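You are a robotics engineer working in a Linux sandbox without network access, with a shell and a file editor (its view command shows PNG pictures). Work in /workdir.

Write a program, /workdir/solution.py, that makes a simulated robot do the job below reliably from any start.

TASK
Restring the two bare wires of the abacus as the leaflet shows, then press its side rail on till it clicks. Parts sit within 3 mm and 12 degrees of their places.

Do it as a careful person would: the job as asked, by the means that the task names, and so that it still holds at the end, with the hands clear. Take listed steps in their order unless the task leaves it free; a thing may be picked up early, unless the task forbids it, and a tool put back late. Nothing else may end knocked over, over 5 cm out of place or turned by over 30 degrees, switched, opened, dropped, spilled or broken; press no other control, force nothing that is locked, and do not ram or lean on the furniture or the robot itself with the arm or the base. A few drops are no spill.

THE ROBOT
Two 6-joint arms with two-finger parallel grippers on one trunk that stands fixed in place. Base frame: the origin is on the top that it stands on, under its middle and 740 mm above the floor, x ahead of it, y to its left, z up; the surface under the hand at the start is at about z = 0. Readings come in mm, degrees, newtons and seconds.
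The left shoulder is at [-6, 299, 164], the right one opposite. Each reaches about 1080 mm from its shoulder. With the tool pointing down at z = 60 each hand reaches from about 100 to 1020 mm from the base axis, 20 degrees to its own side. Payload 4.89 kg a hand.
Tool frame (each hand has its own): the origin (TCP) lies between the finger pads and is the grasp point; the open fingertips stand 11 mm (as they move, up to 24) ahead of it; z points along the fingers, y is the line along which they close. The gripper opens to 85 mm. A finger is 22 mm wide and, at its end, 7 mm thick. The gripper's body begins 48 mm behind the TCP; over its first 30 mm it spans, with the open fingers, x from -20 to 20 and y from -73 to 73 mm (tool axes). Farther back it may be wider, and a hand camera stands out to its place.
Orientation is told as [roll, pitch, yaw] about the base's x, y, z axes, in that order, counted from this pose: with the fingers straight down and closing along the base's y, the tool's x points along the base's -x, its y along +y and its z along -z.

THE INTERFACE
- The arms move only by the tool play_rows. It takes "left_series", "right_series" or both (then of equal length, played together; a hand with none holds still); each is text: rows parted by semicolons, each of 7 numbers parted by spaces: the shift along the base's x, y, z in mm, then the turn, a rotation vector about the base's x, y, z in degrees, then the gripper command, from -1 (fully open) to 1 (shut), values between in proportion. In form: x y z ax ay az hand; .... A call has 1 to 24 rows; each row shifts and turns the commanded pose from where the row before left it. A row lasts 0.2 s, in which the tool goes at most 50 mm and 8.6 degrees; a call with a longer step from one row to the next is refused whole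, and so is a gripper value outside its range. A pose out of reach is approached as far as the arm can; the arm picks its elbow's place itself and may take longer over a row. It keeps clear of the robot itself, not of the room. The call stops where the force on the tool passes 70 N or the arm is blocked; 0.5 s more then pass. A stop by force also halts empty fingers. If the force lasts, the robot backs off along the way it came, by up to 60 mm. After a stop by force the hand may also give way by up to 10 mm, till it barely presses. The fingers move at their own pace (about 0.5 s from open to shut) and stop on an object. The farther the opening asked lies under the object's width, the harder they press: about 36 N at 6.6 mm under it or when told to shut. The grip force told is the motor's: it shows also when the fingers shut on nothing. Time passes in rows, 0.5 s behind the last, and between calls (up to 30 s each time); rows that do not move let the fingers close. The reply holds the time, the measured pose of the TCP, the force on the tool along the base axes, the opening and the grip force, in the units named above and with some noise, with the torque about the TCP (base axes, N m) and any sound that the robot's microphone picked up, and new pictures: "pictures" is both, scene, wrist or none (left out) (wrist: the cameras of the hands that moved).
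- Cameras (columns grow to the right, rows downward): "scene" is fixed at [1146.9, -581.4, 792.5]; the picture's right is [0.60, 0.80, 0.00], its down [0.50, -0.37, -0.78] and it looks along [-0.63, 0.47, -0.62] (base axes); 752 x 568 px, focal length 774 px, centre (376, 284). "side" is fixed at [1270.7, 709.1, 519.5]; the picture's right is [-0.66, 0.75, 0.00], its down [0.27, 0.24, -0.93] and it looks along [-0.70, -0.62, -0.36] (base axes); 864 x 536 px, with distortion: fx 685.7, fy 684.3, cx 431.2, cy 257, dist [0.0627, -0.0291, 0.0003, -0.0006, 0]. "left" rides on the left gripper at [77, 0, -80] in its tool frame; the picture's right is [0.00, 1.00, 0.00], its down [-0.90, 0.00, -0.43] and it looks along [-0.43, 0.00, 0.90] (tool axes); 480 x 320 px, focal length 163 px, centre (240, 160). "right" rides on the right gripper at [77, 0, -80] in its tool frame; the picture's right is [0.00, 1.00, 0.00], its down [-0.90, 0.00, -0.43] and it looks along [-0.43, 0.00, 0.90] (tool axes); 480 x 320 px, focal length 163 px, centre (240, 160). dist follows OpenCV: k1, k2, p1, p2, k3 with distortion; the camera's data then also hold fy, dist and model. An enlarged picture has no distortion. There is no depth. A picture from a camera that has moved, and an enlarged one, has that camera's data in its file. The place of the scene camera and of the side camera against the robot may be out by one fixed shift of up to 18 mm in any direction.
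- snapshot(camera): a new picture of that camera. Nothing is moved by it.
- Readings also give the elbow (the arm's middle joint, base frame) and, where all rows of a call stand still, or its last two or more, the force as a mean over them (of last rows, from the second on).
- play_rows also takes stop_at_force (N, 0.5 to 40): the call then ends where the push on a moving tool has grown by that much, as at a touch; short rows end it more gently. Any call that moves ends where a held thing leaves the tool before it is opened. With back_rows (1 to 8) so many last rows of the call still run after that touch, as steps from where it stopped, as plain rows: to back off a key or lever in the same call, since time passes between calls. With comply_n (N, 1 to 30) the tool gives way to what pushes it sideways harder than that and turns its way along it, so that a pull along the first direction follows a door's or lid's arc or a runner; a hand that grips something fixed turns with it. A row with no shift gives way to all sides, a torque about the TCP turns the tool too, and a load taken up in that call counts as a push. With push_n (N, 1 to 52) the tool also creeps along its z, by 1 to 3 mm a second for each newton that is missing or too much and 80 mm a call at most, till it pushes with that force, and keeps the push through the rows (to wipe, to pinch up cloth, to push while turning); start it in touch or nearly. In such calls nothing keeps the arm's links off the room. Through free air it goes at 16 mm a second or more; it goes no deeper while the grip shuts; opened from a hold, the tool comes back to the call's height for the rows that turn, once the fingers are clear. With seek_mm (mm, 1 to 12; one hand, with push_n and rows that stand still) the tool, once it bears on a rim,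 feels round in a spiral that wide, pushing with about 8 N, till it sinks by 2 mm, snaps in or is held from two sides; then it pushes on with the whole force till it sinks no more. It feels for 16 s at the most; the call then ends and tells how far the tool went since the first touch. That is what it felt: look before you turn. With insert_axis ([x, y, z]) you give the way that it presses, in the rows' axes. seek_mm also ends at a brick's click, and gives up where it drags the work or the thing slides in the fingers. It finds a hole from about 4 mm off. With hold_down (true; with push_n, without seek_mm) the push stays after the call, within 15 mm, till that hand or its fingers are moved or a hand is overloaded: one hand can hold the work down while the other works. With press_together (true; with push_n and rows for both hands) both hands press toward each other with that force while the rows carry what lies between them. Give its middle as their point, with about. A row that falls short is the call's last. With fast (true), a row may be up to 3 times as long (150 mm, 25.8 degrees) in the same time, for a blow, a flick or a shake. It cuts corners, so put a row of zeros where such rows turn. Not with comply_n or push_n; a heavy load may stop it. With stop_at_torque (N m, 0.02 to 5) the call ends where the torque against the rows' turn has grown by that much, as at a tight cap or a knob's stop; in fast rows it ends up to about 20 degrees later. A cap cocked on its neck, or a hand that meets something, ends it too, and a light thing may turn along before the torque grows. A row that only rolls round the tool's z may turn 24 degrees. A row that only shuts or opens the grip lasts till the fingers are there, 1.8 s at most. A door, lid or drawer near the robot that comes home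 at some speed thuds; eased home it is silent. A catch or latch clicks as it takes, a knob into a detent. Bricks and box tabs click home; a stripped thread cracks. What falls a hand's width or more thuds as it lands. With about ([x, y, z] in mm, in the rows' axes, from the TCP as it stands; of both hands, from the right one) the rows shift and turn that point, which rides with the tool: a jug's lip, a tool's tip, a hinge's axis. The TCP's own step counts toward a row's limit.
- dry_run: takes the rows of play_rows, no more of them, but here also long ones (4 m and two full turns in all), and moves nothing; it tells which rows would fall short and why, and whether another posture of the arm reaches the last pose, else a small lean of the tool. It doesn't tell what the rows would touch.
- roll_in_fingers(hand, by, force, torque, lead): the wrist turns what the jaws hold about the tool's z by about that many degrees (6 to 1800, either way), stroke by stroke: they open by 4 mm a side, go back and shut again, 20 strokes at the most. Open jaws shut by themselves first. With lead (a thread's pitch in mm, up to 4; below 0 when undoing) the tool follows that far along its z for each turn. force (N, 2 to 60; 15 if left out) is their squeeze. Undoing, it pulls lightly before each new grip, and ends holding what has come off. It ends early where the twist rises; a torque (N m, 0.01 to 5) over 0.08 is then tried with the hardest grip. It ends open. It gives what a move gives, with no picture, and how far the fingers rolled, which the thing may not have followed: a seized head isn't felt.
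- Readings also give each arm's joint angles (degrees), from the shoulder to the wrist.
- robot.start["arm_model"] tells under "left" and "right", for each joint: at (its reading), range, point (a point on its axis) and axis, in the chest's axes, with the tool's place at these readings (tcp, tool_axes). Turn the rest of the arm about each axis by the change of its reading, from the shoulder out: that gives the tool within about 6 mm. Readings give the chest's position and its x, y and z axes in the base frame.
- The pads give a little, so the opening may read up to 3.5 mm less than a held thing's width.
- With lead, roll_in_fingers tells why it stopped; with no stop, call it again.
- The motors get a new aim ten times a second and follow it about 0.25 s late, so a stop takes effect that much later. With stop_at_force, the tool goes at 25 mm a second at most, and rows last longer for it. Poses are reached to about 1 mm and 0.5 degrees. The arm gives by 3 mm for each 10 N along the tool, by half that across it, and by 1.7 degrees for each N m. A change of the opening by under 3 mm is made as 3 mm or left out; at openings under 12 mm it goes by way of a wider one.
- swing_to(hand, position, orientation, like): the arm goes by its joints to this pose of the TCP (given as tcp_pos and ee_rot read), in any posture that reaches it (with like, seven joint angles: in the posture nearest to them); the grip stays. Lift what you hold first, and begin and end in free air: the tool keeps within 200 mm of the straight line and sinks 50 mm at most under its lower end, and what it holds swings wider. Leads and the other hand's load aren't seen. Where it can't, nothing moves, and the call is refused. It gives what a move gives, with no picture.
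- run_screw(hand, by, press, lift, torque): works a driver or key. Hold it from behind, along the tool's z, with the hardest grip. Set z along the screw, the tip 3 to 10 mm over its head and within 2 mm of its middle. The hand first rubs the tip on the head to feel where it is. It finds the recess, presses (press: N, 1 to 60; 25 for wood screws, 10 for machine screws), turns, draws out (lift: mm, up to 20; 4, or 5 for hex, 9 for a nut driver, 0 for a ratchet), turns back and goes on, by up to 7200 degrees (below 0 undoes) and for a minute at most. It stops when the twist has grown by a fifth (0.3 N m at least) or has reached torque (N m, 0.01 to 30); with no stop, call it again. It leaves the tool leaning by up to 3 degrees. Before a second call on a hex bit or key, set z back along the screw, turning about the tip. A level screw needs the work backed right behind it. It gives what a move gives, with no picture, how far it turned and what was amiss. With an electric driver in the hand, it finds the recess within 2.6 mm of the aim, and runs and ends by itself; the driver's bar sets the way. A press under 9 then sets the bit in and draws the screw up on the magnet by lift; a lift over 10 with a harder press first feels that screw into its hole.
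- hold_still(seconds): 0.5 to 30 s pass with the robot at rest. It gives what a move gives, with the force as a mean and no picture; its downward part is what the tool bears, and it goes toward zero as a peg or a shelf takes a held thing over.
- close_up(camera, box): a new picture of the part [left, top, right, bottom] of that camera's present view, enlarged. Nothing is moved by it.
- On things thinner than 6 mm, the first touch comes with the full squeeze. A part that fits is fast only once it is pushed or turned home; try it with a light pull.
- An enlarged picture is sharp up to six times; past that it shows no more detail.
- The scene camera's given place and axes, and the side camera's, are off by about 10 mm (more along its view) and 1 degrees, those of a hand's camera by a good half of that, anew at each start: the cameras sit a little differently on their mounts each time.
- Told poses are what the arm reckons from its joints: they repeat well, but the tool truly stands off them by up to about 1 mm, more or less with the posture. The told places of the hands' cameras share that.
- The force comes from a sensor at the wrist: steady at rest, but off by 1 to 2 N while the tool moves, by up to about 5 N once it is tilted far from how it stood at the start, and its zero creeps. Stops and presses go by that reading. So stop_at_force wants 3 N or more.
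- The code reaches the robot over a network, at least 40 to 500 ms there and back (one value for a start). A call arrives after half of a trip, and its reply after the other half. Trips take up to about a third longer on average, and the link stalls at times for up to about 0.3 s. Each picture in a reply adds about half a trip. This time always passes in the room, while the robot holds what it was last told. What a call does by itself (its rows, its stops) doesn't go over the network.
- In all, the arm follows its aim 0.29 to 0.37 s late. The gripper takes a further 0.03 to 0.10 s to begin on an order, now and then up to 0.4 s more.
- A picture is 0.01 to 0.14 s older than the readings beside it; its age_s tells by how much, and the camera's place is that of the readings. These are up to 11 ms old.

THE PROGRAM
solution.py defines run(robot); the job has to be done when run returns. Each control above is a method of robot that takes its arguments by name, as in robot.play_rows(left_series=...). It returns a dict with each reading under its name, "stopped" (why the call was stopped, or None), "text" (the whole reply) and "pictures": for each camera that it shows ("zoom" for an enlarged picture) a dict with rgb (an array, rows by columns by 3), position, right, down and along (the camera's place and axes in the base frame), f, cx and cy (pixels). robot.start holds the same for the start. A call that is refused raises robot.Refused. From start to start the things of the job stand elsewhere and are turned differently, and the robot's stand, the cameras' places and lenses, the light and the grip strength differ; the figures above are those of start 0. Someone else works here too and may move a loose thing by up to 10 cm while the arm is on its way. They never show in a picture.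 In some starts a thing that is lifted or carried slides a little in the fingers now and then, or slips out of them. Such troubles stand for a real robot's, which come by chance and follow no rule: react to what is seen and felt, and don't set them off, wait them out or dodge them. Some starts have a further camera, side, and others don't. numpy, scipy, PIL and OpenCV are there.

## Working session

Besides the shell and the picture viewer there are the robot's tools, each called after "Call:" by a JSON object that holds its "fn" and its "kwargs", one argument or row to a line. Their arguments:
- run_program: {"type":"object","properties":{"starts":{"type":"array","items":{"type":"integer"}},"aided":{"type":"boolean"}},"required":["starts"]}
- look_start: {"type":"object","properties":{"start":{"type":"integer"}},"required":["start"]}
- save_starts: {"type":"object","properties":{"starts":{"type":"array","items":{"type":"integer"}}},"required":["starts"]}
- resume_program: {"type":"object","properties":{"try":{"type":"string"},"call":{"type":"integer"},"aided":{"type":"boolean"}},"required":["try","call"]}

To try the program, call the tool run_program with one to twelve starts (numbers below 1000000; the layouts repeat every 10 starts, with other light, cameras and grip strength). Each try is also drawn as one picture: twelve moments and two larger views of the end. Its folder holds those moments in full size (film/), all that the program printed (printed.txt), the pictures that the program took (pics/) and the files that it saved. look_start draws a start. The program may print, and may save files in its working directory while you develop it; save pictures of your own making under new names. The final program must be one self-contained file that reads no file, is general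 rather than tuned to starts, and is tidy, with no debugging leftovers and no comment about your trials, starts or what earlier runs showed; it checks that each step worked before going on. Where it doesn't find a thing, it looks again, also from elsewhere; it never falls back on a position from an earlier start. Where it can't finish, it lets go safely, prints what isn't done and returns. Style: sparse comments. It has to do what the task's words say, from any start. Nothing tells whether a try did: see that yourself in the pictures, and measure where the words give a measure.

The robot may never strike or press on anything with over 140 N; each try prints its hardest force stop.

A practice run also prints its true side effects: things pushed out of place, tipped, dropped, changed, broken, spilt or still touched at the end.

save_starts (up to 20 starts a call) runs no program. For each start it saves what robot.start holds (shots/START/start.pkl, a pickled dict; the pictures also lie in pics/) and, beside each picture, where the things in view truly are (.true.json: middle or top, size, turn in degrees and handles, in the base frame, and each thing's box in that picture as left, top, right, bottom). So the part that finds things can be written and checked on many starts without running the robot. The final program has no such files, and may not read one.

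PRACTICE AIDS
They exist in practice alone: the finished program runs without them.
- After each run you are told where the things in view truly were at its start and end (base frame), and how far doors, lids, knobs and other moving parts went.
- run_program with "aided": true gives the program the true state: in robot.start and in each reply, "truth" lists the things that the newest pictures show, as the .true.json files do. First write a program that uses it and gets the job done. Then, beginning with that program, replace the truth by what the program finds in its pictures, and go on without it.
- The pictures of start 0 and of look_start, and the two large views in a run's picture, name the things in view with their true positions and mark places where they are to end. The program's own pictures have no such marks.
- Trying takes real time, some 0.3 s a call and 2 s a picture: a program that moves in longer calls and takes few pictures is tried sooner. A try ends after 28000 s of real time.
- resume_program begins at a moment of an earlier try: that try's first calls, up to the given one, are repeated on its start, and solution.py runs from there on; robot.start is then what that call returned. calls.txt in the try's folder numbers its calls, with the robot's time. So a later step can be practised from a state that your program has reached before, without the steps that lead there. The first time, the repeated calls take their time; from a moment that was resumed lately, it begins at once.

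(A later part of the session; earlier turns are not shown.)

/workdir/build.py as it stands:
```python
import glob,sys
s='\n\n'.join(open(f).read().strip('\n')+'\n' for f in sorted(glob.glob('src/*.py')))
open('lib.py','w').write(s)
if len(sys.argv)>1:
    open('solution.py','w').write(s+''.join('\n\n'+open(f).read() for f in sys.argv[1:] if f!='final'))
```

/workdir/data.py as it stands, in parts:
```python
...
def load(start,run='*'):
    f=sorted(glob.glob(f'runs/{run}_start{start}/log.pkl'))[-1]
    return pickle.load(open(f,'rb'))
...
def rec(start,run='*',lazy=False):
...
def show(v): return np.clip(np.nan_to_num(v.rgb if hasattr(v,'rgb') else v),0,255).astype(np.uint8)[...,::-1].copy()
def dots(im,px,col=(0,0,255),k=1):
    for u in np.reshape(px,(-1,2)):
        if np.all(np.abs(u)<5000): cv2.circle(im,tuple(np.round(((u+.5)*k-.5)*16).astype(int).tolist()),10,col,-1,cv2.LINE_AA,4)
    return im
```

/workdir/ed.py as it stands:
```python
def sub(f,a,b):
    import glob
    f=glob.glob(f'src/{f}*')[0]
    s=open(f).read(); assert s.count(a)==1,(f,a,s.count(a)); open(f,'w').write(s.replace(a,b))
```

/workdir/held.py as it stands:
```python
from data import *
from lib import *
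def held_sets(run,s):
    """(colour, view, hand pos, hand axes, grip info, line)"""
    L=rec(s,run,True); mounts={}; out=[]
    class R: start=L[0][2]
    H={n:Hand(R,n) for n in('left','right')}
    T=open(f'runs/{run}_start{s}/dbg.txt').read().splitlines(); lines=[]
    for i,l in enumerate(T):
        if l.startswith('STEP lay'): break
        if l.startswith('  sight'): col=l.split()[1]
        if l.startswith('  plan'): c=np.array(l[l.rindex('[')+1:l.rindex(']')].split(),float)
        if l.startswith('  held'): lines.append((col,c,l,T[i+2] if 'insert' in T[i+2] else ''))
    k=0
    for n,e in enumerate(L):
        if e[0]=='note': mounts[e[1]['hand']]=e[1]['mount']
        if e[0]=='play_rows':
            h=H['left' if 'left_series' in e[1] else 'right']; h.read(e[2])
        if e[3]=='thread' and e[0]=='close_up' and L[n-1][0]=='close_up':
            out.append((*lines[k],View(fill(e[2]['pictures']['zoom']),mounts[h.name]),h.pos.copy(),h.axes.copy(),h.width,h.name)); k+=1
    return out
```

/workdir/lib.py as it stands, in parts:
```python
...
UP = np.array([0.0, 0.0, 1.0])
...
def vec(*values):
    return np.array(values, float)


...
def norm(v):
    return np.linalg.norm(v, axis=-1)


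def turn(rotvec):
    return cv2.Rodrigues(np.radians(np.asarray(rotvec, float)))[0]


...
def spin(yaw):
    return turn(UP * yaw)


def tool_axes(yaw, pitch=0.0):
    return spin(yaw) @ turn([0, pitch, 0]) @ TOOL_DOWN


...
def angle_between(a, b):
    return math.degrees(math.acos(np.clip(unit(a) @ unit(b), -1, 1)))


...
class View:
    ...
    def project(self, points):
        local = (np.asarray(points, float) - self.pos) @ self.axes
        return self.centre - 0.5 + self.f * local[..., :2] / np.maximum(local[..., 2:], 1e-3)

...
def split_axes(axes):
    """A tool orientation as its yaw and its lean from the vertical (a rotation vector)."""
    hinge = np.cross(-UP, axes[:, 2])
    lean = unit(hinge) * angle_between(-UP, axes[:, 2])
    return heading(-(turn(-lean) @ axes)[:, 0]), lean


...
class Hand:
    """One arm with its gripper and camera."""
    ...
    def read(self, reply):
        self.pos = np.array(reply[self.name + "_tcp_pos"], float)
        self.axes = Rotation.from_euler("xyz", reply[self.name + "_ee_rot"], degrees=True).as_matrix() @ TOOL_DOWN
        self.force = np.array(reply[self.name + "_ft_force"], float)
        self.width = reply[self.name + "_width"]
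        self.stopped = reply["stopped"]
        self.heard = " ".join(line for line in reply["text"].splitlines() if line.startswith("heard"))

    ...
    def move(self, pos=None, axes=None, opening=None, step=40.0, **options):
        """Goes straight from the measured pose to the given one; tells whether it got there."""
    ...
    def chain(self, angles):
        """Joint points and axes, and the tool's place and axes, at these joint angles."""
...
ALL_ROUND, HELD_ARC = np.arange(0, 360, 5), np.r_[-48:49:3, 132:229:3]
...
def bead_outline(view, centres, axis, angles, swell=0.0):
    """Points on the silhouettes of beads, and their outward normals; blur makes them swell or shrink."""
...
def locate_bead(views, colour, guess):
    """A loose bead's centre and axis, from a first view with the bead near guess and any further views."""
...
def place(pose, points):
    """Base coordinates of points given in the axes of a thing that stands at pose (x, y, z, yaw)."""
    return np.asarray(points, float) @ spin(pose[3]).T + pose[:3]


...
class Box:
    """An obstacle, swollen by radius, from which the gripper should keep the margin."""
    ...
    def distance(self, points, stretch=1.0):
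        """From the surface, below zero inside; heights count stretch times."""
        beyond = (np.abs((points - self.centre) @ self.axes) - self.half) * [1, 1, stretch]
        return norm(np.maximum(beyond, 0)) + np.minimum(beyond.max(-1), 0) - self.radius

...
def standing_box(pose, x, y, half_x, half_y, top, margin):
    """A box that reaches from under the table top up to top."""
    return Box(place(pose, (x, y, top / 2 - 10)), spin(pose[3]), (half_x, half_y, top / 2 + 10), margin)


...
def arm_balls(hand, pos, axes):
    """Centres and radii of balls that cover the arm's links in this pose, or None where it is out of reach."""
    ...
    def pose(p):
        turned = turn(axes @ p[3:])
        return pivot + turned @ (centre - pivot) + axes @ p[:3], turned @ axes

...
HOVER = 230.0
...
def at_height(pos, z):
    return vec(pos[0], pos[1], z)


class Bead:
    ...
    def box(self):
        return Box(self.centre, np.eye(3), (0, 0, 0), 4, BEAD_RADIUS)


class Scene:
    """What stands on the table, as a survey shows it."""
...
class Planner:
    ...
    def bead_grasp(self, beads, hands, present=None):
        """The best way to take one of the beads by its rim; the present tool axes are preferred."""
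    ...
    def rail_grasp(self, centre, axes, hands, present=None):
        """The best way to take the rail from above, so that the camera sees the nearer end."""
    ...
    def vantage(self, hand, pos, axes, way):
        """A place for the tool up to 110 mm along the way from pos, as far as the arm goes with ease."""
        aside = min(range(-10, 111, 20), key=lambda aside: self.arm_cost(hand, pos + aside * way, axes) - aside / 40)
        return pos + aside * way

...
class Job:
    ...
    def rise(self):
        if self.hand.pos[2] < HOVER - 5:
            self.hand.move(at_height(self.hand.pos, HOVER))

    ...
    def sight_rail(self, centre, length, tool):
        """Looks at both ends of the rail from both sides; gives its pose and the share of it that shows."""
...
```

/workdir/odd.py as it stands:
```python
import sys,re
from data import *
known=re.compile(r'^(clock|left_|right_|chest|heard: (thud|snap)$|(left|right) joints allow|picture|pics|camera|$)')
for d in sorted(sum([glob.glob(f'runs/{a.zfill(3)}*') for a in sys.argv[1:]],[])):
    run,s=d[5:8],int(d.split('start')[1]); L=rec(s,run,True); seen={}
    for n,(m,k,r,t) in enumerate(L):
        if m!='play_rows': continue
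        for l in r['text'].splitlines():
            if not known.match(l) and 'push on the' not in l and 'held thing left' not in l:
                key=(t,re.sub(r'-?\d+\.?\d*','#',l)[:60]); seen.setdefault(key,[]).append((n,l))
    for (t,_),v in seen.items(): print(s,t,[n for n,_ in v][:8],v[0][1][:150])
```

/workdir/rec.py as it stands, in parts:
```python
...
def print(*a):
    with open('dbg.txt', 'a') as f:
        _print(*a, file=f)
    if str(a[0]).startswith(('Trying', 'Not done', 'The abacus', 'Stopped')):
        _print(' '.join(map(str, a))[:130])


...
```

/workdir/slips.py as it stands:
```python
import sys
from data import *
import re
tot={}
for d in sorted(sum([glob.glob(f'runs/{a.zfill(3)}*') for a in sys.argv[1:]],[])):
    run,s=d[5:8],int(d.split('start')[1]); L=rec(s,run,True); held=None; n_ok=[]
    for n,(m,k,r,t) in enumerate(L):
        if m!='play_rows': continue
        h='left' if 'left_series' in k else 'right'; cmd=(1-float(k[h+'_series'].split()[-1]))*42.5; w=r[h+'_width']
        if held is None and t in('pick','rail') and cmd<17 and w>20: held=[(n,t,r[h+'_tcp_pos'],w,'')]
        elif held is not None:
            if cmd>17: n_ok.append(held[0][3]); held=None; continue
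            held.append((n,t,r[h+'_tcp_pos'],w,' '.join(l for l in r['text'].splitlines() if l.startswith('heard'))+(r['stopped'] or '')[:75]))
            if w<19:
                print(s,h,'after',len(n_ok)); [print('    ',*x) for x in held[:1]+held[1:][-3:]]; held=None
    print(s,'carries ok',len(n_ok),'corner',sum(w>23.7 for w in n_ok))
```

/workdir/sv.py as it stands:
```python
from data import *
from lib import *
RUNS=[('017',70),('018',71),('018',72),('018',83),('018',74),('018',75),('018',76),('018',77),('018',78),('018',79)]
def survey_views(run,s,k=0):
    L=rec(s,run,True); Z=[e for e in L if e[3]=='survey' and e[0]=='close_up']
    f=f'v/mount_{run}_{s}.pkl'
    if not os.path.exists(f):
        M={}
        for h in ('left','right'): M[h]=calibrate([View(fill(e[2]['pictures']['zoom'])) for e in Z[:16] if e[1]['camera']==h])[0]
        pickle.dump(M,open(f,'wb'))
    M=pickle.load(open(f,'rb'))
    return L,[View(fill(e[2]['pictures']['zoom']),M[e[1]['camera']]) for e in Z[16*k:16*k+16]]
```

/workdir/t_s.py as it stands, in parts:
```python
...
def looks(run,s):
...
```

```bash
cd /workdir && cat > t_s4.py <<'EOF'
from t_s import *
import re
old=[];new=[];ims=[]
for run,s in RUNS[1:]:
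    T=open(f'runs/{run}_start{s}/dbg.txt').read().splitlines()
    old+=[(float(T[i-4].split()[-1]),float(T[i-2].split()[-1])) for i,l in enumerate(T) if l.startswith('  plan') and T[i-2].startswith('  raw') and 'tilt 0 ' in T[i-1]]
    for col,c,h,V in looks(run,s):
        c1,a1=locate_bead(V[:1],col,at_height(c,16.05)); c2,a2=locate_bead(V,col,c1)
        t=[angle_between(a*np.sign(a[2]),UP) for a in (a1,a2)]; new.append(t)
        if t[1]>9 or t[0]>42:
            print(s,col,c,c2,np.round(t))
            for v,cc,a in zip(V,(c1,c2),(a1,a2)): ims.append(dots(show(v),v.project(bead_outline(v,cc,a,ALL_ROUND)[0]))[60:260,120:360])
for d in (old,new):
    d=np.array(d); print(len(d),(d>26).sum(0),np.sort(d[:,1])[-6:].round())
ims=(ims+[0*ims[0]]*18)[:18]
cv2.imwrite('v/a.png',np.vstack([np.hstack(ims[k:k+6]) for k in (0,6,12)]))
EOF
python3 t_s4.py
```

```text
71 dark [ 516.5 -342.4    6.1] [ 515.75 -342.41    5.53] [45.  1.]
71 dark [519.9 -69.    6.1] [519.91 -70.35   7.31] [59.  2.]
72 dark [597.9  41.7   6. ] [598.33  41.23   5.32] [12. 22.]
83 dark [577.7 -27.5   6. ] [576.89 -26.67   6.69] [19. 24.]
76 dark [ 418.4 -143.5    6. ] [ 416.51 -144.21   10.24] [22. 10.]
143 [18  0] [ 7.  7.  8.  8.  8. 25.]
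143 [17  0] [ 5.  5.  6. 10. 22. 24.]
```

View /workdir/v/a.png

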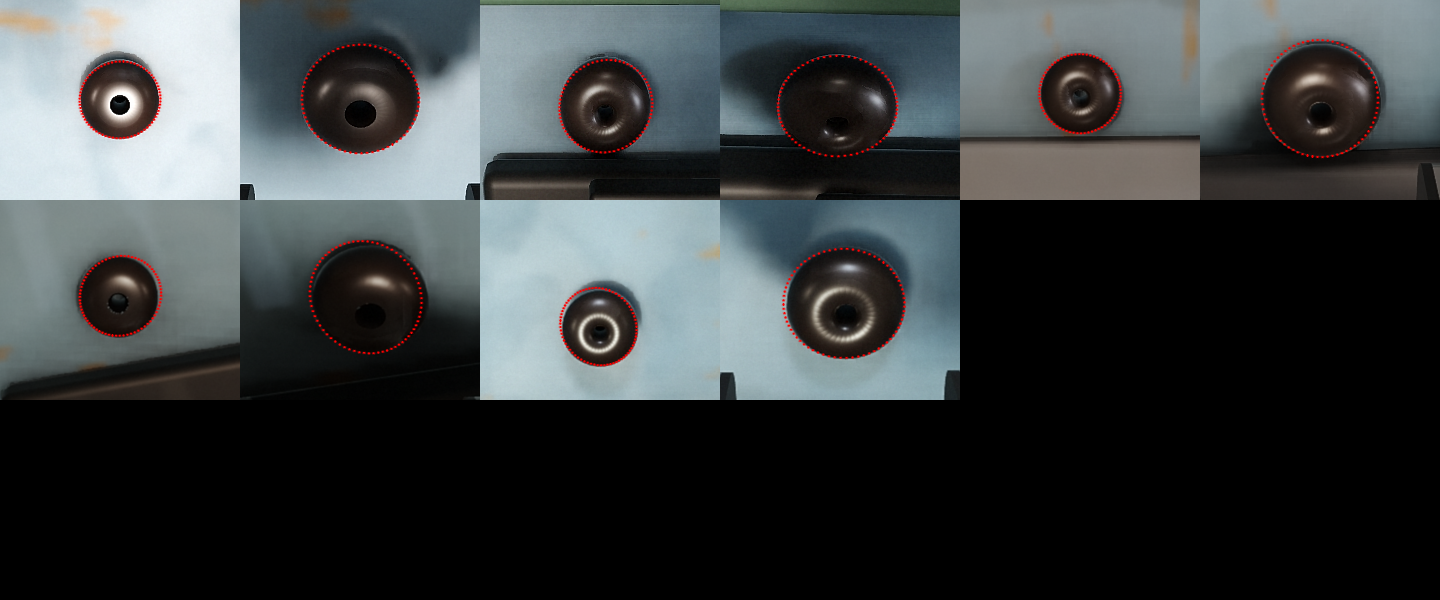

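```bash
cd /workdir && cat t_v.py | head -60; python3 odd.py 18 17 | grep -i leant
```

```text
from sv import *
P={0:(335.1,352.5,-2.8),1:(329.8,391.4,4.4),2:(300,122.7,-9.85),3:(276.8,128.2,0),4:(303.7,127.6,-3.5),5:(343,362.1,3.8),6:(316.9,139.1,9.6),7:(310.6,154,10.5),8:(333.6,482,.3),9:(278.5,110.6,-6.9)}
def balls_at(h,angles):
    P,A,pos,axes=h.chain(np.array(angles)); h.posture=lambda p,a:(P,A)
    return arm_balls(h,pos,axes)
for run,s in [('017',73)]+RUNS:
    L=rec(s,run,True); x,y,yaw=P[s%10]; axes=spin(yaw)@turn([0,-28.8,0]); leaf=Box(vec(x,y,1)+axes@vec(0,0,152.7),axes,(0.5,210,152.7),0)
    class R: start=L[0][2]
    H={n:Hand(R,n) for n in('left','right')}; H2={n:Hand(R,n) for n in('left','right')}; out=[]
    for n,e in enumerate(L):
        if e[0]!='play_rows': continue
        hn='left' if 'left_series' in e[1] else 'right'; h=H2[hn]; p0,a0=h.pos,h.axes; r=e[2]; h.read(r)
        b=balls_at(H[hn],r[hn+'_joint angles']); g=leaf.distance(b[:,:3])-b[:,3]; gm=g.min()
        if norm(h.pos-p0)>100:
            for t in np.linspace(0,1,9)[:-1]:
                bb=arm_balls(h,p0+t*(h.pos-p0),between_axes(a0,h.axes,t))
                if bb is not None: gm=min(gm,(leaf.distance(bb[:,:3])-bb[:,3]).min())
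        if gm<8 or 'upper arm leant' in r['text']: out.append(f"{n}{hn[0]}:{g.min():.0f}/{gm:.0f}{'*' if 'leant' in r['text'] else ''}")
    print(s,' '.join(out)[:400])
73 None [1] the left upper arm leant on something, up to 13 N
73 lay [304, 305, 306, 307, 308, 309, 310] the right forearm leant on something, up to 70 N
75 pick [334, 336] the left upper arm leant on something, up to 11 N
76 rail [346, 349, 352, 353, 357] the right upper arm leant on something, up to 26 N
76 lay [358] the right upper arm leant on something, up to 67 N
78 pick [348, 351] the left upper arm leant on something, up to 5 N
79 rail [461] the right upper arm leant on something, up to 35 N
83 rail [485] the right upper arm leant on something, up to 63 N
83 seat [486] the right upper arm leant on something, up to 57 N
```

```bash
cd /workdir && python3 t_v.py; python3 - <<'EOF'
from sv import *
for s,ns in ((76,(345,346,349,352,353,357,358)),(79,(460,461,462)),(83,(484,485,486)),(75,(334,336)),(78,(348,351))):
    L=rec(s,'018',True)
    for n in ns:
        e=L[n]
        if e[0]!='play_rows': continue
        hn='left' if 'left_series' in e[1] else 'right'
        print(s,n,hn,e[2][hn+'_tcp_pos'],e[2][hn+'_ee_rot'],e[2][hn+'_joint angles'],[l for l in e[2]['text'].splitlines() if 'leant' in l])
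EOF
```

```text
73 1l:39/39*
70 
71 416l:8/8 418l:-1/-1 419l:-1/-1 420l:28/-1 600l:7/7 601l:8/8 602l:41/8
72 
83 477r:1/1 485r:-11/-11* 486r:189/77*
74 532l:2/2 536l:-1/-1 538l:-8/-8 539l:-8/-8 540l:24/-8
75 332l:4/4 334l:-14/-14* 336l:-23/-23* 337l:-23/-23 338l:5/-23 339l:99/5
76 346r:7/7* 349r:0/0* 352r:8/8* 353r:31/24* 357r:-6/-6* 358r:187/108*
77 
78 326l:6/6 327l:6/6 328l:36/6 348l:-13/-13* 350l:-12/-12 351l:-21/-21* 352l:-21/-21 353l:9/-21 383l:-3/-3 386l:2/2 387l:-20/-20 389l:-27/-27 390l:-27/-27 391l:3/-27 392l:97/3
79 461r:-8/-8* 464r:-8/-8
76 345 right [425.0, -88.7, 230.2] [0.2, -14.8, 0.3] [30.1, -4.5, 0.0, 116.4, 124.8, 97.1, 28.9] []
76 346 right [562.9, 288.6, 235.8] [-2.3, -0.5, 79.0] [46.2, 63.3, 0.0, 9.0, 73.9, 91.7, -32.8] ['the right upper arm leant on something, up to 26 N']
76 349 right [563.1, 290.4, 248.0] [-2.8, -1.2, 79.7] [46.3, 64.5, 0.0, 4.8, 71.9, 91.6, -33.4] ['the right upper arm leant on something, up to 78 N']
76 352 right [575.5, 250.5, 230.7] [0.9, 3.9, 89.1] [43.9, 62.5, 0.0, 10.0, 69.1, 92.1, -45.0] ['the right upper arm leant on something, up to 56 N']
76 353 right [575.3, 250.3, 80.3] [0.5, 4.2, 89.0] [44.1, 58.6, 0.0, 39.8, 95.2, 92.6, -44.8] ['the right upper arm leant on something, up to 8 N']
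76 357 right [573.9, 249.0, 257.1] [-0.4, 3.4, 88.9] [44.1, 64.8, 0.0, 1.6, 64.3, 92.7, -44.8] ['the right upper arm leant on something, up to 76 N']
76 358 right [407.7, -164.7, 228.5] [-0.3, 0.0, 89.9] [18.2, -8.9, 0.0, 115.8, 107.1, 90.1, -71.7] ['the right upper arm leant on something, up to 67 N']
79 460 right [425.3, -89.8, 230.7] [0.1, -15.2, 0.4] [30.0, -4.7, 0.0, 116.6, 125.2, 97.4, 28.8] []
79 461 right [506.0, 325.7, 234.2] [-0.9, -0.6, 67.0] [50.4, 66.7, 0.0, 2.0, 69.4, 90.7, -16.6] ['the right upper arm leant on something, up to 35 N']
83 484 right [505.4, 316.3, 31.8] [0.0, 0.1, -16.8] [49.9, 60.8, 0.0, 43.6, 104.3, 89.9, 66.6] []
83 485 right [504.2, 314.8, 254.6] [0.4, -0.1, -16.8] [49.8, 65.3, 0.0, 1.4, 67.2, 89.9, 66.6] ['the right upper arm leant on something, up to 63 N']
83 486 right [461.0, -77.5, 241.5] [-0.2, 0.2, -90.5] [25.7, 4.3, 0.0, 101.1, 105.3, 89.7, 116.1] ['the right upper arm leant on something, up to 57 N']
75 334 left [647.8, 527.4, 70.5] [0.3, -0.1, 0.1] [-23.2, 23.8, 0.0, 104.0, 128.1, 90.2, -23.1] ['the left upper arm leant on something, up to 11 N']
75 336 left [648.1, 527.6, 26.4] [0.4, -0.2, 0.1] [-23.2, 27.9, 0.0, 106.0, 134.3, 90.2, -23.1] ['the left upper arm leant on something, up to 8 N']
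78 348 left [679.4, 425.4, 71.5] [-0.2, 0.0, 5.3] [-13.1, 26.3, 0.0, 99.8, 126.1, 89.8, -7.7] ['the left upper arm leant on something, up to 5 N']
78 351 left [679.7, 425.5, 30.8] [-0.2, 0.0, 3.2] [-13.1, 29.8, 0.0, 101.7, 131.6, 89.8, -9.8] ['the left upper arm leant on something, up to 9 N']
```

```bash
cd /workdir && cat > t_v2.py <<'EOF'
from sv import *
P={0:(335.1,352.5,-2.8),1:(329.8,391.4,4.4),2:(300,122.7,-9.85),3:(276.8,128.2,0),4:(303.7,127.6,-3.5),5:(343,362.1,3.8),6:(316.9,139.1,9.6),7:(310.6,154,10.5),8:(333.6,482,.3),9:(278.5,110.6,-6.9)}
def balls_at(h,angles):
    P,A,pos,axes=h.chain(np.array(angles)); h.posture=lambda p,a:(P,A)
    return arm_balls(h,pos,axes),P
for s,ns in ((76,(346,349,352,353,357)),(79,(461,464)),(83,(477,485)),(75,(332,334,336)),(78,(348,351,383,387,389)),(74,(536,538)),(71,(418,))):
    L=rec(s,'018',True); x,y,yaw=P[s%10]; axes=spin(yaw)@turn([0,-28.8,0]); leaf=Box(vec(x,y,1)+axes@vec(0,0,152.7),axes,(0.5,210,152.7),0)
    class R: start=L[0][2]
    for n in ns:
        e=L[n]; hn='left' if 'left_series' in e[1] else 'right'; h=Hand(R,hn)
        b,Pts=balls_at(h,e[2][hn+'_joint angles']); g=leaf.distance(b[:,:3])-b[:,3]; k=g.argmin()
        loc=(b[k,:3]-leaf.centre)@axes
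        print(s,n,hn,'gap %.0f'%g[k],'ball',k,b[k].round(),'in leaf',loc.round(),'leant' in e[2]['text'],e[2][hn+'_joint angles'][:4])
print(b[:32].round(),Pts.round())
EOF
python3 t_v2.py
```

```text
76 346 right gap 7 ball 23 [179. -96. 323.  54.] in leaf [   2. -209.  214.] True [46.2, 63.3, 0.0, 9.0]
76 349 right gap 0 ball 23 [181. -93. 316.  54.] in leaf [   1. -207.  207.] True [46.3, 64.5, 0.0, 4.8]
76 352 right gap 8 ball 23 [ 191. -103.  328.   54.] in leaf [  13. -217.  213.] True [43.9, 62.5, 0.0, 10.0]
76 353 right gap 31 ball 22 [ 166. -124.  336.   54.] in leaf [  -7. -235.  234.] True [44.1, 58.6, 0.0, 39.8]
76 357 right gap -6 ball 23 [194. -98. 315.  54.] in leaf [  10. -213.  200.] True [44.1, 64.8, 0.0, 1.6]
79 461 right gap -8 ball 21 [ 133. -115.  285.   54.] in leaf [  34. -241.  153.] True [50.4, 66.7, 0.0, 2.0]
79 464 right gap -8 ball 21 [ 133. -115.  285.   54.] in leaf [  34. -241.  153.] False [50.4, 66.7, 0.0, 1.8]
83 477 right gap 1 ball 21 [ 162. -123.  287.   54.] in leaf [  37. -252.  153.] False [44.9, 66.4, 0.0, 2.4]
83 485 right gap -11 ball 22 [ 149. -101.  302.   54.] in leaf [  33. -229.  173.] True [49.8, 65.3, 0.0, 1.4]
75 332 left gap 4 ball 13 [142. 305. 279.  54.] in leaf [-45. -43. 189.] False [-23.6, 14.3, 0.0, 91.1]
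75 334 left gap -14 ball 14 [167. 316. 294.  54.] in leaf [-16. -34. 190.] True [-23.2, 23.8, 0.0, 104.0]
75 336 left gap -23 ball 14 [175. 320. 289.  54.] in leaf [-10. -31. 182.] True [-23.2, 27.9, 0.0, 106.0]
78 348 left gap -13 ball 14 [152. 300. 291.  54.] in leaf [ -20. -181.  189.] True [-13.1, 26.3, 0.0, 99.8]
78 351 left gap -21 ball 14 [160. 302. 287.  54.] in leaf [ -15. -180.  182.] True [-13.1, 29.8, 0.0, 101.7]
78 383 left gap -3 ball 13 [137. 304. 280.  54.] in leaf [ -39. -177.  187.] False [-24.6, 10.5, 0.0, 95.1]
78 387 left gap -20 ball 13 [154. 315. 278.  54.] in leaf [ -25. -166.  177.] False [-29.2, 15.1, 0.0, 118.0]
78 389 left gap -27 ball 13 [161. 318. 276.  54.] in leaf [ -20. -163.  172.] False [-29.1, 19.1, 0.0, 119.5]
74 536 left gap -1 ball 13 [114. 286. 282.  54.] in leaf [-39. 147. 189.] False [-4.9, 19.8, 0.0, 110.1]
74 538 left gap -8 ball 13 [121. 287. 279.  54.] in leaf [-35. 148. 183.] False [-4.9, 23.2, 0.0, 111.8]
71 418 left gap -1 ball 13 [137. 295. 279.  54.] in leaf [-41. -81. 187.] False [-11.9, 23.5, 0.0, 111.2]
[[ 60. 420. 164.  64.]
 [ 65. 398. 164.  64.]
 [ 69. 376. 164.  64.]
 [ 74. 354. 164.  64.]
 [ 79. 332. 164.  64.]
 [ 83. 310. 164.  64.]
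 [ 88. 288. 164.  64.]
 [ 93. 266. 164.  64.]
 [ 88. 285. 164.  54.]
 [ 98. 287. 187.  54.]
 [108. 289. 210.  54.]
 [118. 291. 233.  54.]
 [127. 293. 256.  54.]
 [137. 295. 279.  54.]
 [147. 297. 302.  54.]
 [157. 299. 324.  54.]
 [166. 301. 347.  54.]
 [176. 304. 370.  54.]
 [186. 306. 393.  54.]
 [196. 308. 416.  54.]
 [205. 310. 439.  54.]
 [215. 312. 462.  54.]
 [225. 314. 485.  54.]
 [235. 316. 508.  54.]
 [244. 318. 531.  54.]
 [254. 320. 554.  54.]
 [254. 320. 554.  62.]
 [250. 341. 554.  62.]
 [245. 363. 554.  62.]
 [241. 384. 554.  62.]
 [236. 405. 554.  62.]
 [232. 427. 554.  62.]] [[ 60. 420. 164.]
 [ 88. 285. 164.]
 [ 88. 285. 164.]
 [227. 448. 554.]
 [500. 506. 278.]
 [526. 381. 278.]
 [624. 403. 178.]]
```

```bash
cd /workdir && python3 slips.py 18 | grep -v 'carries ok' | cut -c1-170; for s in 71 74 78 83; do echo == $s; grep -A1 -E 'slipped|Trying' runs/018_start$s/dbg.txt | cut -c1-330; done
```

```text
71 left after 5
     185 pick [493.3, -251.9, 34.1] 24.4 
     186 pick [493.0, -251.9, 179.2] 13.3 stopped in row 4 (left hand): the held thing left the tool; the commanded p
71 left after 13
     419 pick [624.1, 403.6, 36.1] 24.1 
     420 pick [624.5, 403.4, 230.6] 22.9 
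     421 thread [593.7, 223.2, 230.3] 15.9 heard: thudstopped in row 6 (left hand): the held thing left the tool; the commanded p
71 right after 13
     455 pick [670.2, -81.7, 25.9] 24.4 
     456 pick [669.6, -81.9, 229.8] 24.4 
     457 thread [591.8, 77.5, 230.6] 16.5 heard: thudstopped in row 6 (right hand): the held thing left the tool; the commanded 
74 right after 7
     230 pick [408.0, -128.2, 26.0] 24.4 
     231 pick [407.9, -128.2, 229.7] 24.4 
     232 thread [434.1, -120.2, 230.5] 13.2 heard: thudstopped in row 1 (right hand): the held thing left the tool; the commanded 
78 left after 11
     271 pick [554.6, -203.9, 35.1] 24.5 
     272 pick [554.6, -203.5, 229.8] 24.5 
     273 thread [560.0, -104.9, 230.4] 15.3 heard: thudstopped in row 3 (left hand): the held thing left the tool; the commanded p
83 right after 9
     286 pick [619.2, -198.1, 24.2] 24.4 
     287 pick [619.8, -197.9, 229.2] 24.4 
     288 thread [575.7, -118.7, 229.7] 16.4 heard: thudstopped in row 6 (right hand): the held thing left the tool; the commanded 
83 right after 12
     380 pick [599.2, 55.4, 35.8] 24.4 
     381 pick [599.5, 55.4, 229.9] 13.6 heard: thudstopped in row 5 (right hand): the held thing left the tool; the commanded 
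== 71
Trying again: the bead does not show in the fingers
  lay [0. 0. 1.] [407.9  15.7   6.4]
--
Trying again: a part slipped out of the fingers
survey [504.72134359  80.06667725   1.8820697   90.14942749] 1.0 [506.  492.    0.  -52.2] 0.91 [('d', 516, -342, 0), ('d', 624, 406, 0), ('d', 496, 242, 0), ('d', 558, -254, 0), ('l', 494, -194, 0), ('l', 660, -370, 0), ('l', 494, -138, 0), ('l', 626, -196, 0), ('l', 558, -194, 0), ('l', 560, -138, 0)]
--
Trying again: the bead does not show in the fingers
  lay [-0. -0.  1.] [407.8  16.5   5.5]
--
Trying again: a part slipped out of the fingers
survey [504.79121885  80.06593955   1.86651869  90.13603914] 1.0 [506.  492.    0.  -51.6] 0.92 [('d', 670, -82, 0), ('d', 496, 242, 0), ('l', 660, -370, 0)]
--
Trying again: a part slipped out of the fingers
survey [504.79121885  80.06593955   1.86651869  90.13603914] 1.0 [506.  492.    0.  -52.2] 0.92 [('d', 522, -70, 0), ('d', 496, 242, 0), ('l', 660, -370, 0)]
--
Trying again: a bead is not where it was
survey [504.79121885  80.06593955   1.86651869  90.13603914] 1.0 [506.  492.    0.  -52.2] 0.92 [('d', 522, -70, 0), ('l', 660, -370, 0), ('d', 480, 226, 16)]
== 74
Trying again: the bead does not show in the fingers
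  lay [ 0. -0.  1.] [ 407.7 -127.8    6.2]
--
Trying again: a part slipped out of the fingers
survey [ 504.62585529 -119.73649035    0.95471476   89.94321408] 1.0 [624. 292.   0. -42.] 0.89 [('d', 592, 60, 0), ('d', 594, 160, 0), ('l', 424, -186, 0), ('l', 410, -126, 0), ('l', 548, 70, 0), ('l', 680, -46, 0), ('l', 626, -396, 0), ('l', 502, 122, 0), ('d', 478, 26, 14)]
--
Trying again: the bead does not show in the fingers
  lay [-0.  0.  1.] [ 407.5 -127.5    6. ]
--
Trying again: the bead does not show in the fingers
  lay [-0.   -0.01  1.  ] [ 408.3 -143.9    6.1]
== 78
Trying again: a part slipped out of the fingers
survey [ 5.03903872e+02  1.30249006e+02 -4.68483640e-01  8.99076497e+01] 1.0 [584.  538.    0.    3.6] 0.96 [('d', 604, -164, 0), ('d', 590, 392, 0), ('l', 676, 426, 0)]
== 83
Trying again: a bead is not where it was
survey [ 504.89368581 -119.36742653   -0.71978704   89.90716742] 1.0 [542.  304.    0.  -17.4] 0.97 [('d', 610, 104, 0), ('d', 598, 58, 0), ('l', 442, -354, 0), ('l', 492, -336, 0), ('l', 556, -394, 0), ('l', 440, -540, 0), ('l', 624, -394, 0), ('l', 558, -338, 0), ('d', 492, -448, 0), ('d', 554, -450, 0), ('l', 620, -198, 0), (
--
Trying again: a part slipped out of the fingers
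survey [ 505.15155822 -118.86775412   -0.72824291   89.92145067] 1.0 [542.  302.    0.  -17.4] 0.97 [('d', 610, 104, 0), ('d', 598, 58, 0), ('l', 586, -132, 0), ('l', 682, 154, 0), ('l', 484, 174, 0), ('d', 484, 28, 18)]
--
Trying again: a part slipped out of the fingers
survey [ 504.89088598 -119.24379071   -0.73344603   89.94598335] 1.0 [542.  304.    0.  -17.4] 0.97 [('d', 576, -28, 0), ('d', 610, 104, 0), ('l', 584, -134, 0), ('d', 478, 26, 12)]
```

```bash
cd /workdir && python3 slips.py 17 18 | grep 'carries ok'; for d in runs/01[3-8]*; do awk '/STEP lay|STEP laying/{r=1} r&&/  grip/{printf "%s ", $0}' $d/dbg.txt 2>/dev/null | sed -E 's/grip \[[^]]*\] ([0-9.]+) \[[^]]*\]/\1/g' | sed "s|^|$d|"; echo; done; grep -A30 'STEP lay' runs/018_start83/dbg.txt | cut -c1-160
```

```text
70 carries ok 15 corner 10
73 carries ok 13 corner 11
71 carries ok 17 corner 9
72 carries ok 15 corner 7
74 carries ok 19 corner 9
75 carries ok 15 corner 10
76 carries ok 17 corner 10
77 carries ok 19 corner 16
78 carries ok 16 corner 9
79 carries ok 15 corner 9
83 carries ok 16 corner 10




runs/015_start50  22.0   15.1   22.0   22.3 
runs/015_start53  6.0 
runs/016_start60  22.1   15.1   22.1   22.1   15.1   22.1 

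runs/017_start70  21.8 

runs/018_start71  22.0 
runs/018_start72  22.0 
runs/018_start74  22.1 
runs/018_start75  22.0 
runs/018_start76  22.0   22.0 
runs/018_start77  22.0 
runs/018_start78  22.1 
runs/018_start79  22.1 
runs/018_start83  22.8 
STEP lay
  rail [543.4 304.2  12.3] [-27.7   0.1 -16.9] 0.78
  plan right -17 [ 0.  0. -0.] [-40.    0.   19.5]
  close 0.9722222222222222
  grip [ 0.2  0.5 -0.1] 22.8 [-1.2 -1.4  1.8]
  wires [-0.   -0.31 -0.   -0.03] [0.88 0.47]
  held [-1.08  0.73  1.27] [ 0.    0.23 -0.  ] 0.97 22.8
  settled [ 0.22 -0.05  0.16] [-0.14 -0.4  -0.14]
  lowered 8.0 [-1.7 -1.5  2.1]  True
  held [ 0.98 -0.07  1.7 ] [0.   0.32 0.  ] 1.0 22.4
  settled [0.45 0.56 0.04] [-0.15  0.3  -0.34]
  lowered 8.0 [-1.1 -0.9  1.5]  True
  held [-0.82  0.08  0.97] [ 0.    0.19 -0.  ] 1.0 22.4
  settled [0.58 0.76 0.12] [ 0.16 -0.2   0.16]
  lowered 13.3 [-1.  -1.   1.4]  True
  held [ 0.25 -0.43 -1.28] [ 0.   -0.24  0.  ] 1.0 22.4
  settled [-0.43 -0.3  -0.16] [0.2  0.   0.16]
  lowered 5.8 [-0.9 -0.4  2.3]  True
  rail [ 504.5 -119.   184. ] [ 0.2 -0.3 90.2] 0.88
  rail on [2.2 3.6]
STEP pre
  touch [-0.  -0.1  0.5] [-0.4 -0.6  2.5] 
  push 12 [ 0.3 -0.2 -0.7] [-1.6 -1.7 11. ] heard: snap
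  rail [ 504.7 -118.9  182.2] [ 0.4 -0.4 90.2] 0.86
  rail on [1. 2.]
The abacus is strung and its rail is on.
```

```bash
cd /workdir && python3 - <<'EOF'
from ed import sub
sub('15','''        """The joint points and axes with which the tool reaches the pose, or None."""''','''        """The joint points and axes with which the tool reaches the pose, the elbow still bent, or None."""''')
sub('15','if norm(miss) < 1 and margin.min() > 8 else None','if norm(miss) < 1 and margin.min() > 8 and abs(angles[3]) > 22 else None')
sub('36','''    """The card, which leans back by 30 degrees."""
    axes = spin(pose[3]) @ turn([0, -30, 0])
    return Box(pose[:3] + axes @ vec(-3, 0, 148), axes, (4, 212, 150), 18)
''','''    """The card, which leans back."""
    axes = spin(pose[3]) @ turn([0, -29, 0])
    return Box(place(pose, (-3, 0, 0)) + 153 * axes[:, 2], axes, (2, 212, 154), 18)
''')
sub('36','''    links = [(base, shoulder + 0.15 * aside, 64), (shoulder, elbow + aside, 54), (elbow + aside, elbow, 62),
             (elbow, wrist_a, 45), (wrist_a, wrist_b, 48), (wrist_b, wrist_c, 48), (wrist_c, pos - 130 * axes[:, 2], 44)]
''','''    neck = shoulder + 0.8 * (elbow + aside - shoulder)
    links = [(base, shoulder + 0.15 * aside, 64), (shoulder, neck, 45), (neck, elbow + aside, 64), (elbow + aside, elbow, 62),
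             (elbow, wrist_a, 45), (wrist_a, wrist_b, 48), (wrist_b, wrist_c, 48), (wrist_c, pos - 130 * axes[:, 2], 44)]
''')
sub('50','vec(320, 300, 580)','vec(330, 240, 580)')
sub('50','''        self.tall = screens + [standing_box(np.zeros(4), 450, y, 400, 200, 300, 50) for y in ends]
''','''        prop = standing_box(leaflet, -140, 0, 10, 212, 240, 18)
        self.tall = screens + [prop] + [standing_box(np.zeros(4), 450, y, 400, 200, 300, 50) for y in ends]
''')
sub('50','''                if apart > 20 and gaps[0] > 5:
                    self.known[key] = 0.25 * max(0, 12 - min(gaps)) + 0.1 * max(0, 60 - apart) + norm(pos - hand.base) / 300
''','''                if apart > 20 and gaps[0] > 5 and min(gaps) > -35:
                    crowding = np.maximum(0, [15 - min(gaps), -min(gaps), 60 - apart]) @ [0.15, 0.6, 0.1]
                    self.known[key] = crowding + norm(pos - hand.base) / 300
''')
sub('50','''            options.append((cost, thing, pos, tool, [(seat, tool_axes(math.copysign(90, yaw)))]))
''','''            later = [(at_height(pos, HOVER + 20), tool), (seat, tool_axes(math.copysign(90, yaw)))]
            options.append((cost, thing, pos, tool, later + [lookout(centre, yaw)] * (present is None)))
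''')
sub('50','''    def vantage(self, hand, pos, axes, way):
        """A place for the tool up to 110 mm along the way from pos, as far as the arm goes with ease."""
        aside = min(range(-10, 111, 20), key=''','''    def vantage(self, hand, pos, axes, way):
        """A place for the tool up to 110 mm along the way from pos, as far as the arm goes with ease."""
        aside = min(range(-44, 111, 22), key=''')
sub('50','''class Planner:
''','''def lookout(point, yaw):
    """The tool's pose from which its camera sees the point well."""
    axes = tool_axes(yaw)
    return point + 215 * UP - 35 * axes[:, 0], axes


class Planner:
''')
sub('60','''    def sight_rail(self, centre, length, tool):''','''    def sight_rail(self, centre, length, yaw):''')
sub('60','''        tool = tool_axes(split_axes(tool)[0])
        self.rise()
''','''        pos, tool = lookout(centre, yaw)
        self.rise()
''')
sub('60','''hand.move(self.planner.vantage(hand, centre + 215 * UP - 35 * tool[:, 0], tool, way), tool, 85)''','''hand.move(self.planner.vantage(hand, pos, tool, way), tool, 85)''')
sub('60','self.sight_rail(centre, axes[:, 0], choice[3])','self.sight_rail(centre, axes[:, 0], split_axes(choice[3])[0])')
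sub('60','self.sight_rail(seat, length, tool_axes(yaw))','self.sight_rail(seat, length, yaw)')
EOF
python3 build.py; cat > t_plan.py <<'EOF'
from sv import *
import time,sys
for run,s in RUNS:
    f=f'v/scene{s}.pkl'; L=rec(s,run,True)
    if not os.path.exists(f) or 'new' in sys.argv:
        pickle.dump(Scene(survey_views(run,s)[1],None,np.arange(-180,180,6)),open(f,'wb'))
    S=pickle.load(open(f,'rb'))
    for b in S.beads: b.axis=UP
    class R: start=L[0][2]
    H=[Hand(R,n) for n in('left','right')]; P=Planner(S,H); t=time.time()
    def gap(h,pos,ax):
        b=arm_balls(h,pos,ax); return round(min((box.distance(b[:,:3])-b[:,3]).min() for box in S.tall[1:3]))
    c=at_height(S.rail,20); h,_,pos,tool=P.rail_grasp(c,spin(S.rail[3]),{k:(k.name=='left')*.6 for k in H}); lp,la=lookout(c,split_axes(tool)[0])
    V=[P.vantage(h,lp,la,w*la[:,1]) for w in(1,-1)]
    print(s,'rail',S.rail.round(),h.name,round(split_axes(tool)[0]),((c-pos)@tool).round(),'gap',gap(h,pos,tool),gap(h,at_height(pos,250),tool),[(round((v-lp)@la[:,1]),gap(h,v,la)) for v in V],end='\n    ')
    for b in S.beads:
        if b.doubt<10:
            ch=P.bead_grasp([b],{h:0 for h in H})
            if ch is None: print('NONE',b.centre[:2],round(b.doubt),end=' ')
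            elif gap(ch[0],*ch[2:])<15 or norm(split_axes(ch[3])[1])>1: print(ch[0].name[0],b.centre[:2],'yaw',round(split_axes(ch[3])[0]),'lean',round(norm(split_axes(ch[3])[1])),'gap',gap(ch[0],*ch[2:]),end='; ')
    print('%.0fs'%(time.time()-t))
EOF
time python3 t_plan.py new
```

```text
70 rail [524. 422.   0.   0.] left 0 [-25.   0.  20.] gap 9 9 [(0, 15), (-110, 49)]
    l [530. 240.] yaw -90 lean 21 gap 27; 12s
71 rail [506. 490.   0. -52.] left -52 [-25.   0.  20.] gap -13 -13 [(88, 0), (-110, 20)]
    l [496. 240.] yaw -80 lean 21 gap 41; l [624. 404.] yaw 0 lean 0 gap 3; 13s
72 rail [528. 222.   0.  -1.] right -1 [-25.  -0.  20.] gap 86 121 [(22, 72), (-110, 155)]
    10s
83 rail [542. 304.   0. -17.] left -17 [-55.  -0.  20.] gap -7 -7 [(0, 4), (-110, 20)]
    8s
74 rail [618. 298.   0. -43.] left -43 [-25.  -0.  20.] gap 9 35 [(110, 0), (-110, 60)]
    15s
75 rail [424. 380.   0.  85.] left 85 [-25.  -0.  20.] gap 46 46 [(44, 11), (-110, 37)]
    l [648. 530.] yaw 0 lean 0 gap -19; 24s
76 rail [576. 316.   0. -88.] left 92 [-40.  -0.  20.] gap -3 15 [(110, -2), (-44, 1)]
    8s
77 rail [524. 234.   0.  17.] right 17 [-25.   0.  20.] gap 88 129 [(22, 48), (-110, 132)]
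    9s
78 rail [582. 540.   0.   4.] left 4 [-40.  -0.  20.] gap -16 -15 [(-44, 4), (-110, 21)]
    l [588. 392.] yaw 0 lean 0 gap 10; l [676. 428.] yaw 0 lean 0 gap -15; 16s
79 rail [510. 318.   0.  71.] left 71 [-25.  -0.  20.] gap 18 22 [(0, 3), (-110, 15)]
    10s
real	5m56.848s
user	5m52.322s
sys	0m1.948s
```

```bash
cd /workdir && cat > probe.py <<'EOF'
def run(robot):
    H=[Hand(robot,n) for n in ('left','right')]; h=H[0]
    print(robot.start['chest position'], h.base)
    leaf=[t for t in robot.start['truth'] if 'leaf' in str(t.get('name'))]
    print(leaf)
    r=H[1]; h.move(vec(330,240,580),tool_axes(0))
    y=leaf[0].get('middle',leaf[0].get('top'))[1]
    ax=turn([60,0,0])@tool_axes(-90)
    r.move(vec(330,y-400,300),tool_axes(-90)); r.move(vec(230,y-330,130),ax); print(r.pos,r.stopped)
    robot.close_up(camera='right',box=[60,0,420,240])
    r.move(vec(330,y-400,300),tool_axes(-90)); r.move(vec(340,-440,580),tool_axes(0))
    hits=0
    for hd in range(-6,52,3):
        p=h.base+spin(hd)@vec(290,-133,416)
        rep={}
        old=h.read
        def rd(reply): rep.update(reply); old(reply)
        h.read=rd; h.move(p,tool_axes(0)); h.read=old
        m=[l for l in rep['text'].splitlines() if 'leant' in l]
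        print(hd,rep['left_joint angles'][:2],m)
        hits+=bool(m)
        if hits>2: break
EOF
python3 build.py probe.py
```

```text
(no output)
```

Call:
{"fn": "run_program", "kwargs": {
  "starts": [73,71,76],
  "aided": true
}}

```text
start 73: the program crashed; ended at 3 s after 1 calls; force stops 0; side effects: none; picture: runs/019_start73/film.png
truly, at the start (base frame, mm): light abacus bead middle [493.0, -336.0, 16.0], turned 90.0 degrees; light abacus bead middle [559.0, -338.0, 16.0], turned 90.0 degrees; light abacus bead middle [485.0, 172.0, 16.0], turned -99.0 degrees; light abacus bead middle [440.0, -541.0, 6.0], turned 65.0 degrees; dark abacus bead middle [494.0, -452.0, 16.0], turned 90.0 degrees; dark abacus bead middle [599.0, 56.0, 16.0], turned -89.0 degrees; light abacus bead middle [557.0, -394.0, 16.0], turned 90.0 degrees; light abacus bead middle [619.0, -199.0, 6.0], turned -51.0 degrees; light abacus bead middle [486.0, 85.0, 16.0], turned 90.0 degrees; light abacus bead middle [494.0, -394.0, 16.0], turned 90.0 degrees; light abacus bead middle [624.0, -395.0, 16.0], turned 90.0 degrees; dark abacus bead middle [610.0, 102.0, 16.0], turned 132.0 degrees; dark abacus bead middle [556.0, -453.0, 16.0], turned 90.0 degrees; light abacus bead middle [677.0, 154.0, 11.0], turned -84.0 degrees; abacus side rail middle [544.0, 303.0, 12.0], turned 163.0 degrees; open abacus frame middle [505.0, -120.0, 100.0], turned 90.0 degrees
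truly, at the end (base frame, mm): light abacus bead middle [493.0, -336.0, 16.0], turned 90.0 degrees; light abacus bead middle [559.0, -338.0, 16.0], turned 90.0 degrees; light abacus bead middle [485.0, 172.0, 16.0], turned -99.0 degrees; light abacus bead middle [440.0, -541.0, 6.0], turned 65.0 degrees; dark abacus bead middle [494.0, -452.0, 16.0], turned 90.0 degrees; dark abacus bead middle [599.0, 56.0, 16.0], turned -89.0 degrees; light abacus bead middle [557.0, -394.0, 16.0], turned 90.0 degrees; light abacus bead middle [619.0, -199.0, 6.0], turned -51.0 degrees; light abacus bead middle [486.0, 85.0, 16.0], turned 90.0 degrees; light abacus bead middle [494.0, -394.0, 16.0], turned 90.0 degrees; light abacus bead middle [624.0, -395.0, 16.0], turned 90.0 degrees; dark abacus bead middle [610.0, 102.0, 16.0], turned 132.0 degrees; dark abacus bead middle [556.0, -453.0, 16.0], turned 90.0 degrees; light abacus bead middle [677.0, 154.0, 11.0], turned -84.0 degrees; abacus side rail middle [544.0, 303.0, 12.0], turned 163.0 degrees; open abacus frame middle [505.0, -120.0, 100.0], turned 90.0 degrees
[-0.0, 0.0, 164.0] [ 60. 420. 164.]
[]
Traceback (most recent call last):
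  File "solution.py", line 1471, in run
    y=leaf[0].get('middle',leaf[0].get('top'))[1]
      ~~~~^^^
IndexError: list index out of range

start 71: the program crashed; ended at 3 s after 1 calls; force stops 0; side effects: none; picture: runs/019_start71/film.png
truly, at the start (base frame, mm): light abacus bead middle [493.0, -136.0, 16.0], turned 90.0 degrees; light abacus bead middle [559.0, -138.0, 16.0], turned 90.0 degrees; light abacus bead middle [467.0, 336.0, 16.0], turned -73.0 degrees; light abacus bead middle [656.0, -369.0, 6.0], turned 69.0 degrees; dark abacus bead middle [494.0, -251.0, 16.0], turned 90.0 degrees; dark abacus bead middle [496.0, 242.0, 6.0], turned 170.0 degrees; light abacus bead middle [557.0, -194.0, 16.0], turned 90.0 degrees; light abacus bead middle [429.0, -182.0, 16.0], turned 16.0 degrees; light abacus bead middle [486.0, 285.0, 16.0], turned 90.0 degrees; light abacus bead middle [494.0, -194.0, 16.0], turned 90.0 degrees; light abacus bead middle [624.0, -195.0, 16.0], turned 90.0 degrees; dark abacus bead middle [624.0, 404.0, 16.0], turned -97.0 degrees; dark abacus bead middle [556.0, -253.0, 16.0], turned 90.0 degrees; light abacus bead middle [669.0, 209.0, 6.0], turned 3.0 degrees; abacus side rail middle [506.0, 493.0, 17.0], turned 126.0 degrees; open abacus frame middle [505.0, 80.0, 100.0], turned 90.0 degrees
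truly, at the end (base frame, mm): light abacus bead middle [493.0, -136.0, 16.0], turned 90.0 degrees; light abacus bead middle [559.0, -138.0, 16.0], turned 90.0 degrees; light abacus bead middle [467.0, 336.0, 16.0], turned -73.0 degrees; light abacus bead middle [656.0, -369.0, 6.0], turned 69.0 degrees; dark abacus bead middle [494.0, -251.0, 16.0], turned 90.0 degrees; dark abacus bead middle [496.0, 242.0, 6.0], turned 170.0 degrees; light abacus bead middle [557.0, -194.0, 16.0], turned 90.0 degrees; light abacus bead middle [429.0, -182.0, 16.0], turned 16.0 degrees; light abacus bead middle [486.0, 285.0, 16.0], turned 90.0 degrees; light abacus bead middle [494.0, -194.0, 16.0], turned 90.0 degrees; light abacus bead middle [624.0, -195.0, 16.0], turned 90.0 degrees; dark abacus bead middle [624.0, 404.0, 16.0], turned -97.0 degrees; dark abacus bead middle [556.0, -253.0, 16.0], turned 90.0 degrees; light abacus bead middle [669.0, 209.0, 6.0], turned 3.0 degrees; abacus side rail middle [506.0, 493.0, 17.0], turned 126.0 degrees; green felt board middle [525.0, -195.0, 5.0], turned 90.0 degrees
[0.0, 0.1, 164.0] [ 60.  420.1 164. ]
[]
Traceback (most recent call last):
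  File "solution.py", line 1471, in run
    y=leaf[0].get('middle',leaf[0].get('top'))[1]
      ~~~~^^^
IndexError: list index out of range

start 76: the program crashed; ended at 3 s after 1 calls; force stops 0; side effects: none; picture: runs/019_start76/film.png
truly, at the start (base frame, mm): light abacus bead middle [493.0, -336.0, 16.0], turned 90.0 degrees; light abacus bead middle [559.0, -338.0, 16.0], turned 90.0 degrees; light abacus bead middle [485.0, 123.0, 16.0], turned -12.0 degrees; light abacus bead middle [703.0, -341.0, 6.0], turned -30.0 degrees; dark abacus bead middle [494.0, -451.0, 16.0], turned 90.0 degrees; dark abacus bead middle [581.0, 59.0, 6.0], turned 24.0 degrees; light abacus bead middle [557.0, -394.0, 16.0], turned 90.0 degrees; light abacus bead middle [432.0, -411.0, 16.0], turned 8.0 degrees; light abacus bead middle [493.0, 77.0, 16.0], turned 31.0 degrees; light abacus bead middle [494.0, -394.0, 16.0], turned 90.0 degrees; light abacus bead middle [624.0, -395.0, 16.0], turned 90.0 degrees; dark abacus bead middle [592.0, 161.0, 16.0], turned 91.0 degrees; dark abacus bead middle [567.0, -438.0, 16.0], turned 126.0 degrees; light abacus bead middle [430.0, 226.0, 16.0], turned 5.0 degrees; abacus side rail middle [576.0, 319.0, 15.0], turned 89.0 degrees; open abacus frame middle [505.0, -120.0, 100.0], turned 90.0 degrees
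truly, at the end (base frame, mm): light abacus bead middle [493.0, -336.0, 16.0], turned 90.0 degrees; light abacus bead middle [559.0, -338.0, 16.0], turned 90.0 degrees; light abacus bead middle [485.0, 123.0, 16.0], turned -12.0 degrees; light abacus bead middle [703.0, -341.0, 6.0], turned -30.0 degrees; dark abacus bead middle [494.0, -451.0, 16.0], turned 90.0 degrees; dark abacus bead middle [581.0, 59.0, 6.0], turned 24.0 degrees; light abacus bead middle [557.0, -394.0, 16.0], turned 90.0 degrees; light abacus bead middle [432.0, -411.0, 16.0], turned 8.0 degrees; light abacus bead middle [493.0, 77.0, 16.0], turned 31.0 degrees; light abacus bead middle [494.0, -394.0, 16.0], turned 90.0 degrees; light abacus bead middle [624.0, -395.0, 16.0], turned 90.0 degrees; dark abacus bead middle [592.0, 161.0, 16.0], turned 91.0 degrees; dark abacus bead middle [567.0, -438.0, 16.0], turned 126.0 degrees; light abacus bead middle [430.0, 226.0, 16.0], turned 5.0 degrees; abacus side rail middle [576.0, 319.0, 15.0], turned 89.0 degrees; green felt board middle [525.0, -395.0, 5.0], turned 90.0 degrees
[-0.1, 0.1, 164.0] [ 59.9 420.1 164. ]
[]
Traceback (most recent call last):
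  File "solution.py", line 1471, in run
    y=leaf[0].get('middle',leaf[0].get('top'))[1]
      ~~~~^^^
IndexError: list index out of range
```

```bash
cd /workdir && python3 - <<'EOF'
s=open('probe.py').read()
s=s.replace("""    leaf=[t for t in robot.start['truth'] if 'leaf' in str(t.get('name'))]
    print(leaf)
""","").replace("y=leaf[0].get('middle',leaf[0].get('top'))[1]","y=130 if robot.start['left_tcp_pos'][1]<1e9 and L3 else 390")
open('probe.py','w').write("L3=True\n"+s)
EOF
python3 build.py probe.py
```

```text
(no output)
```

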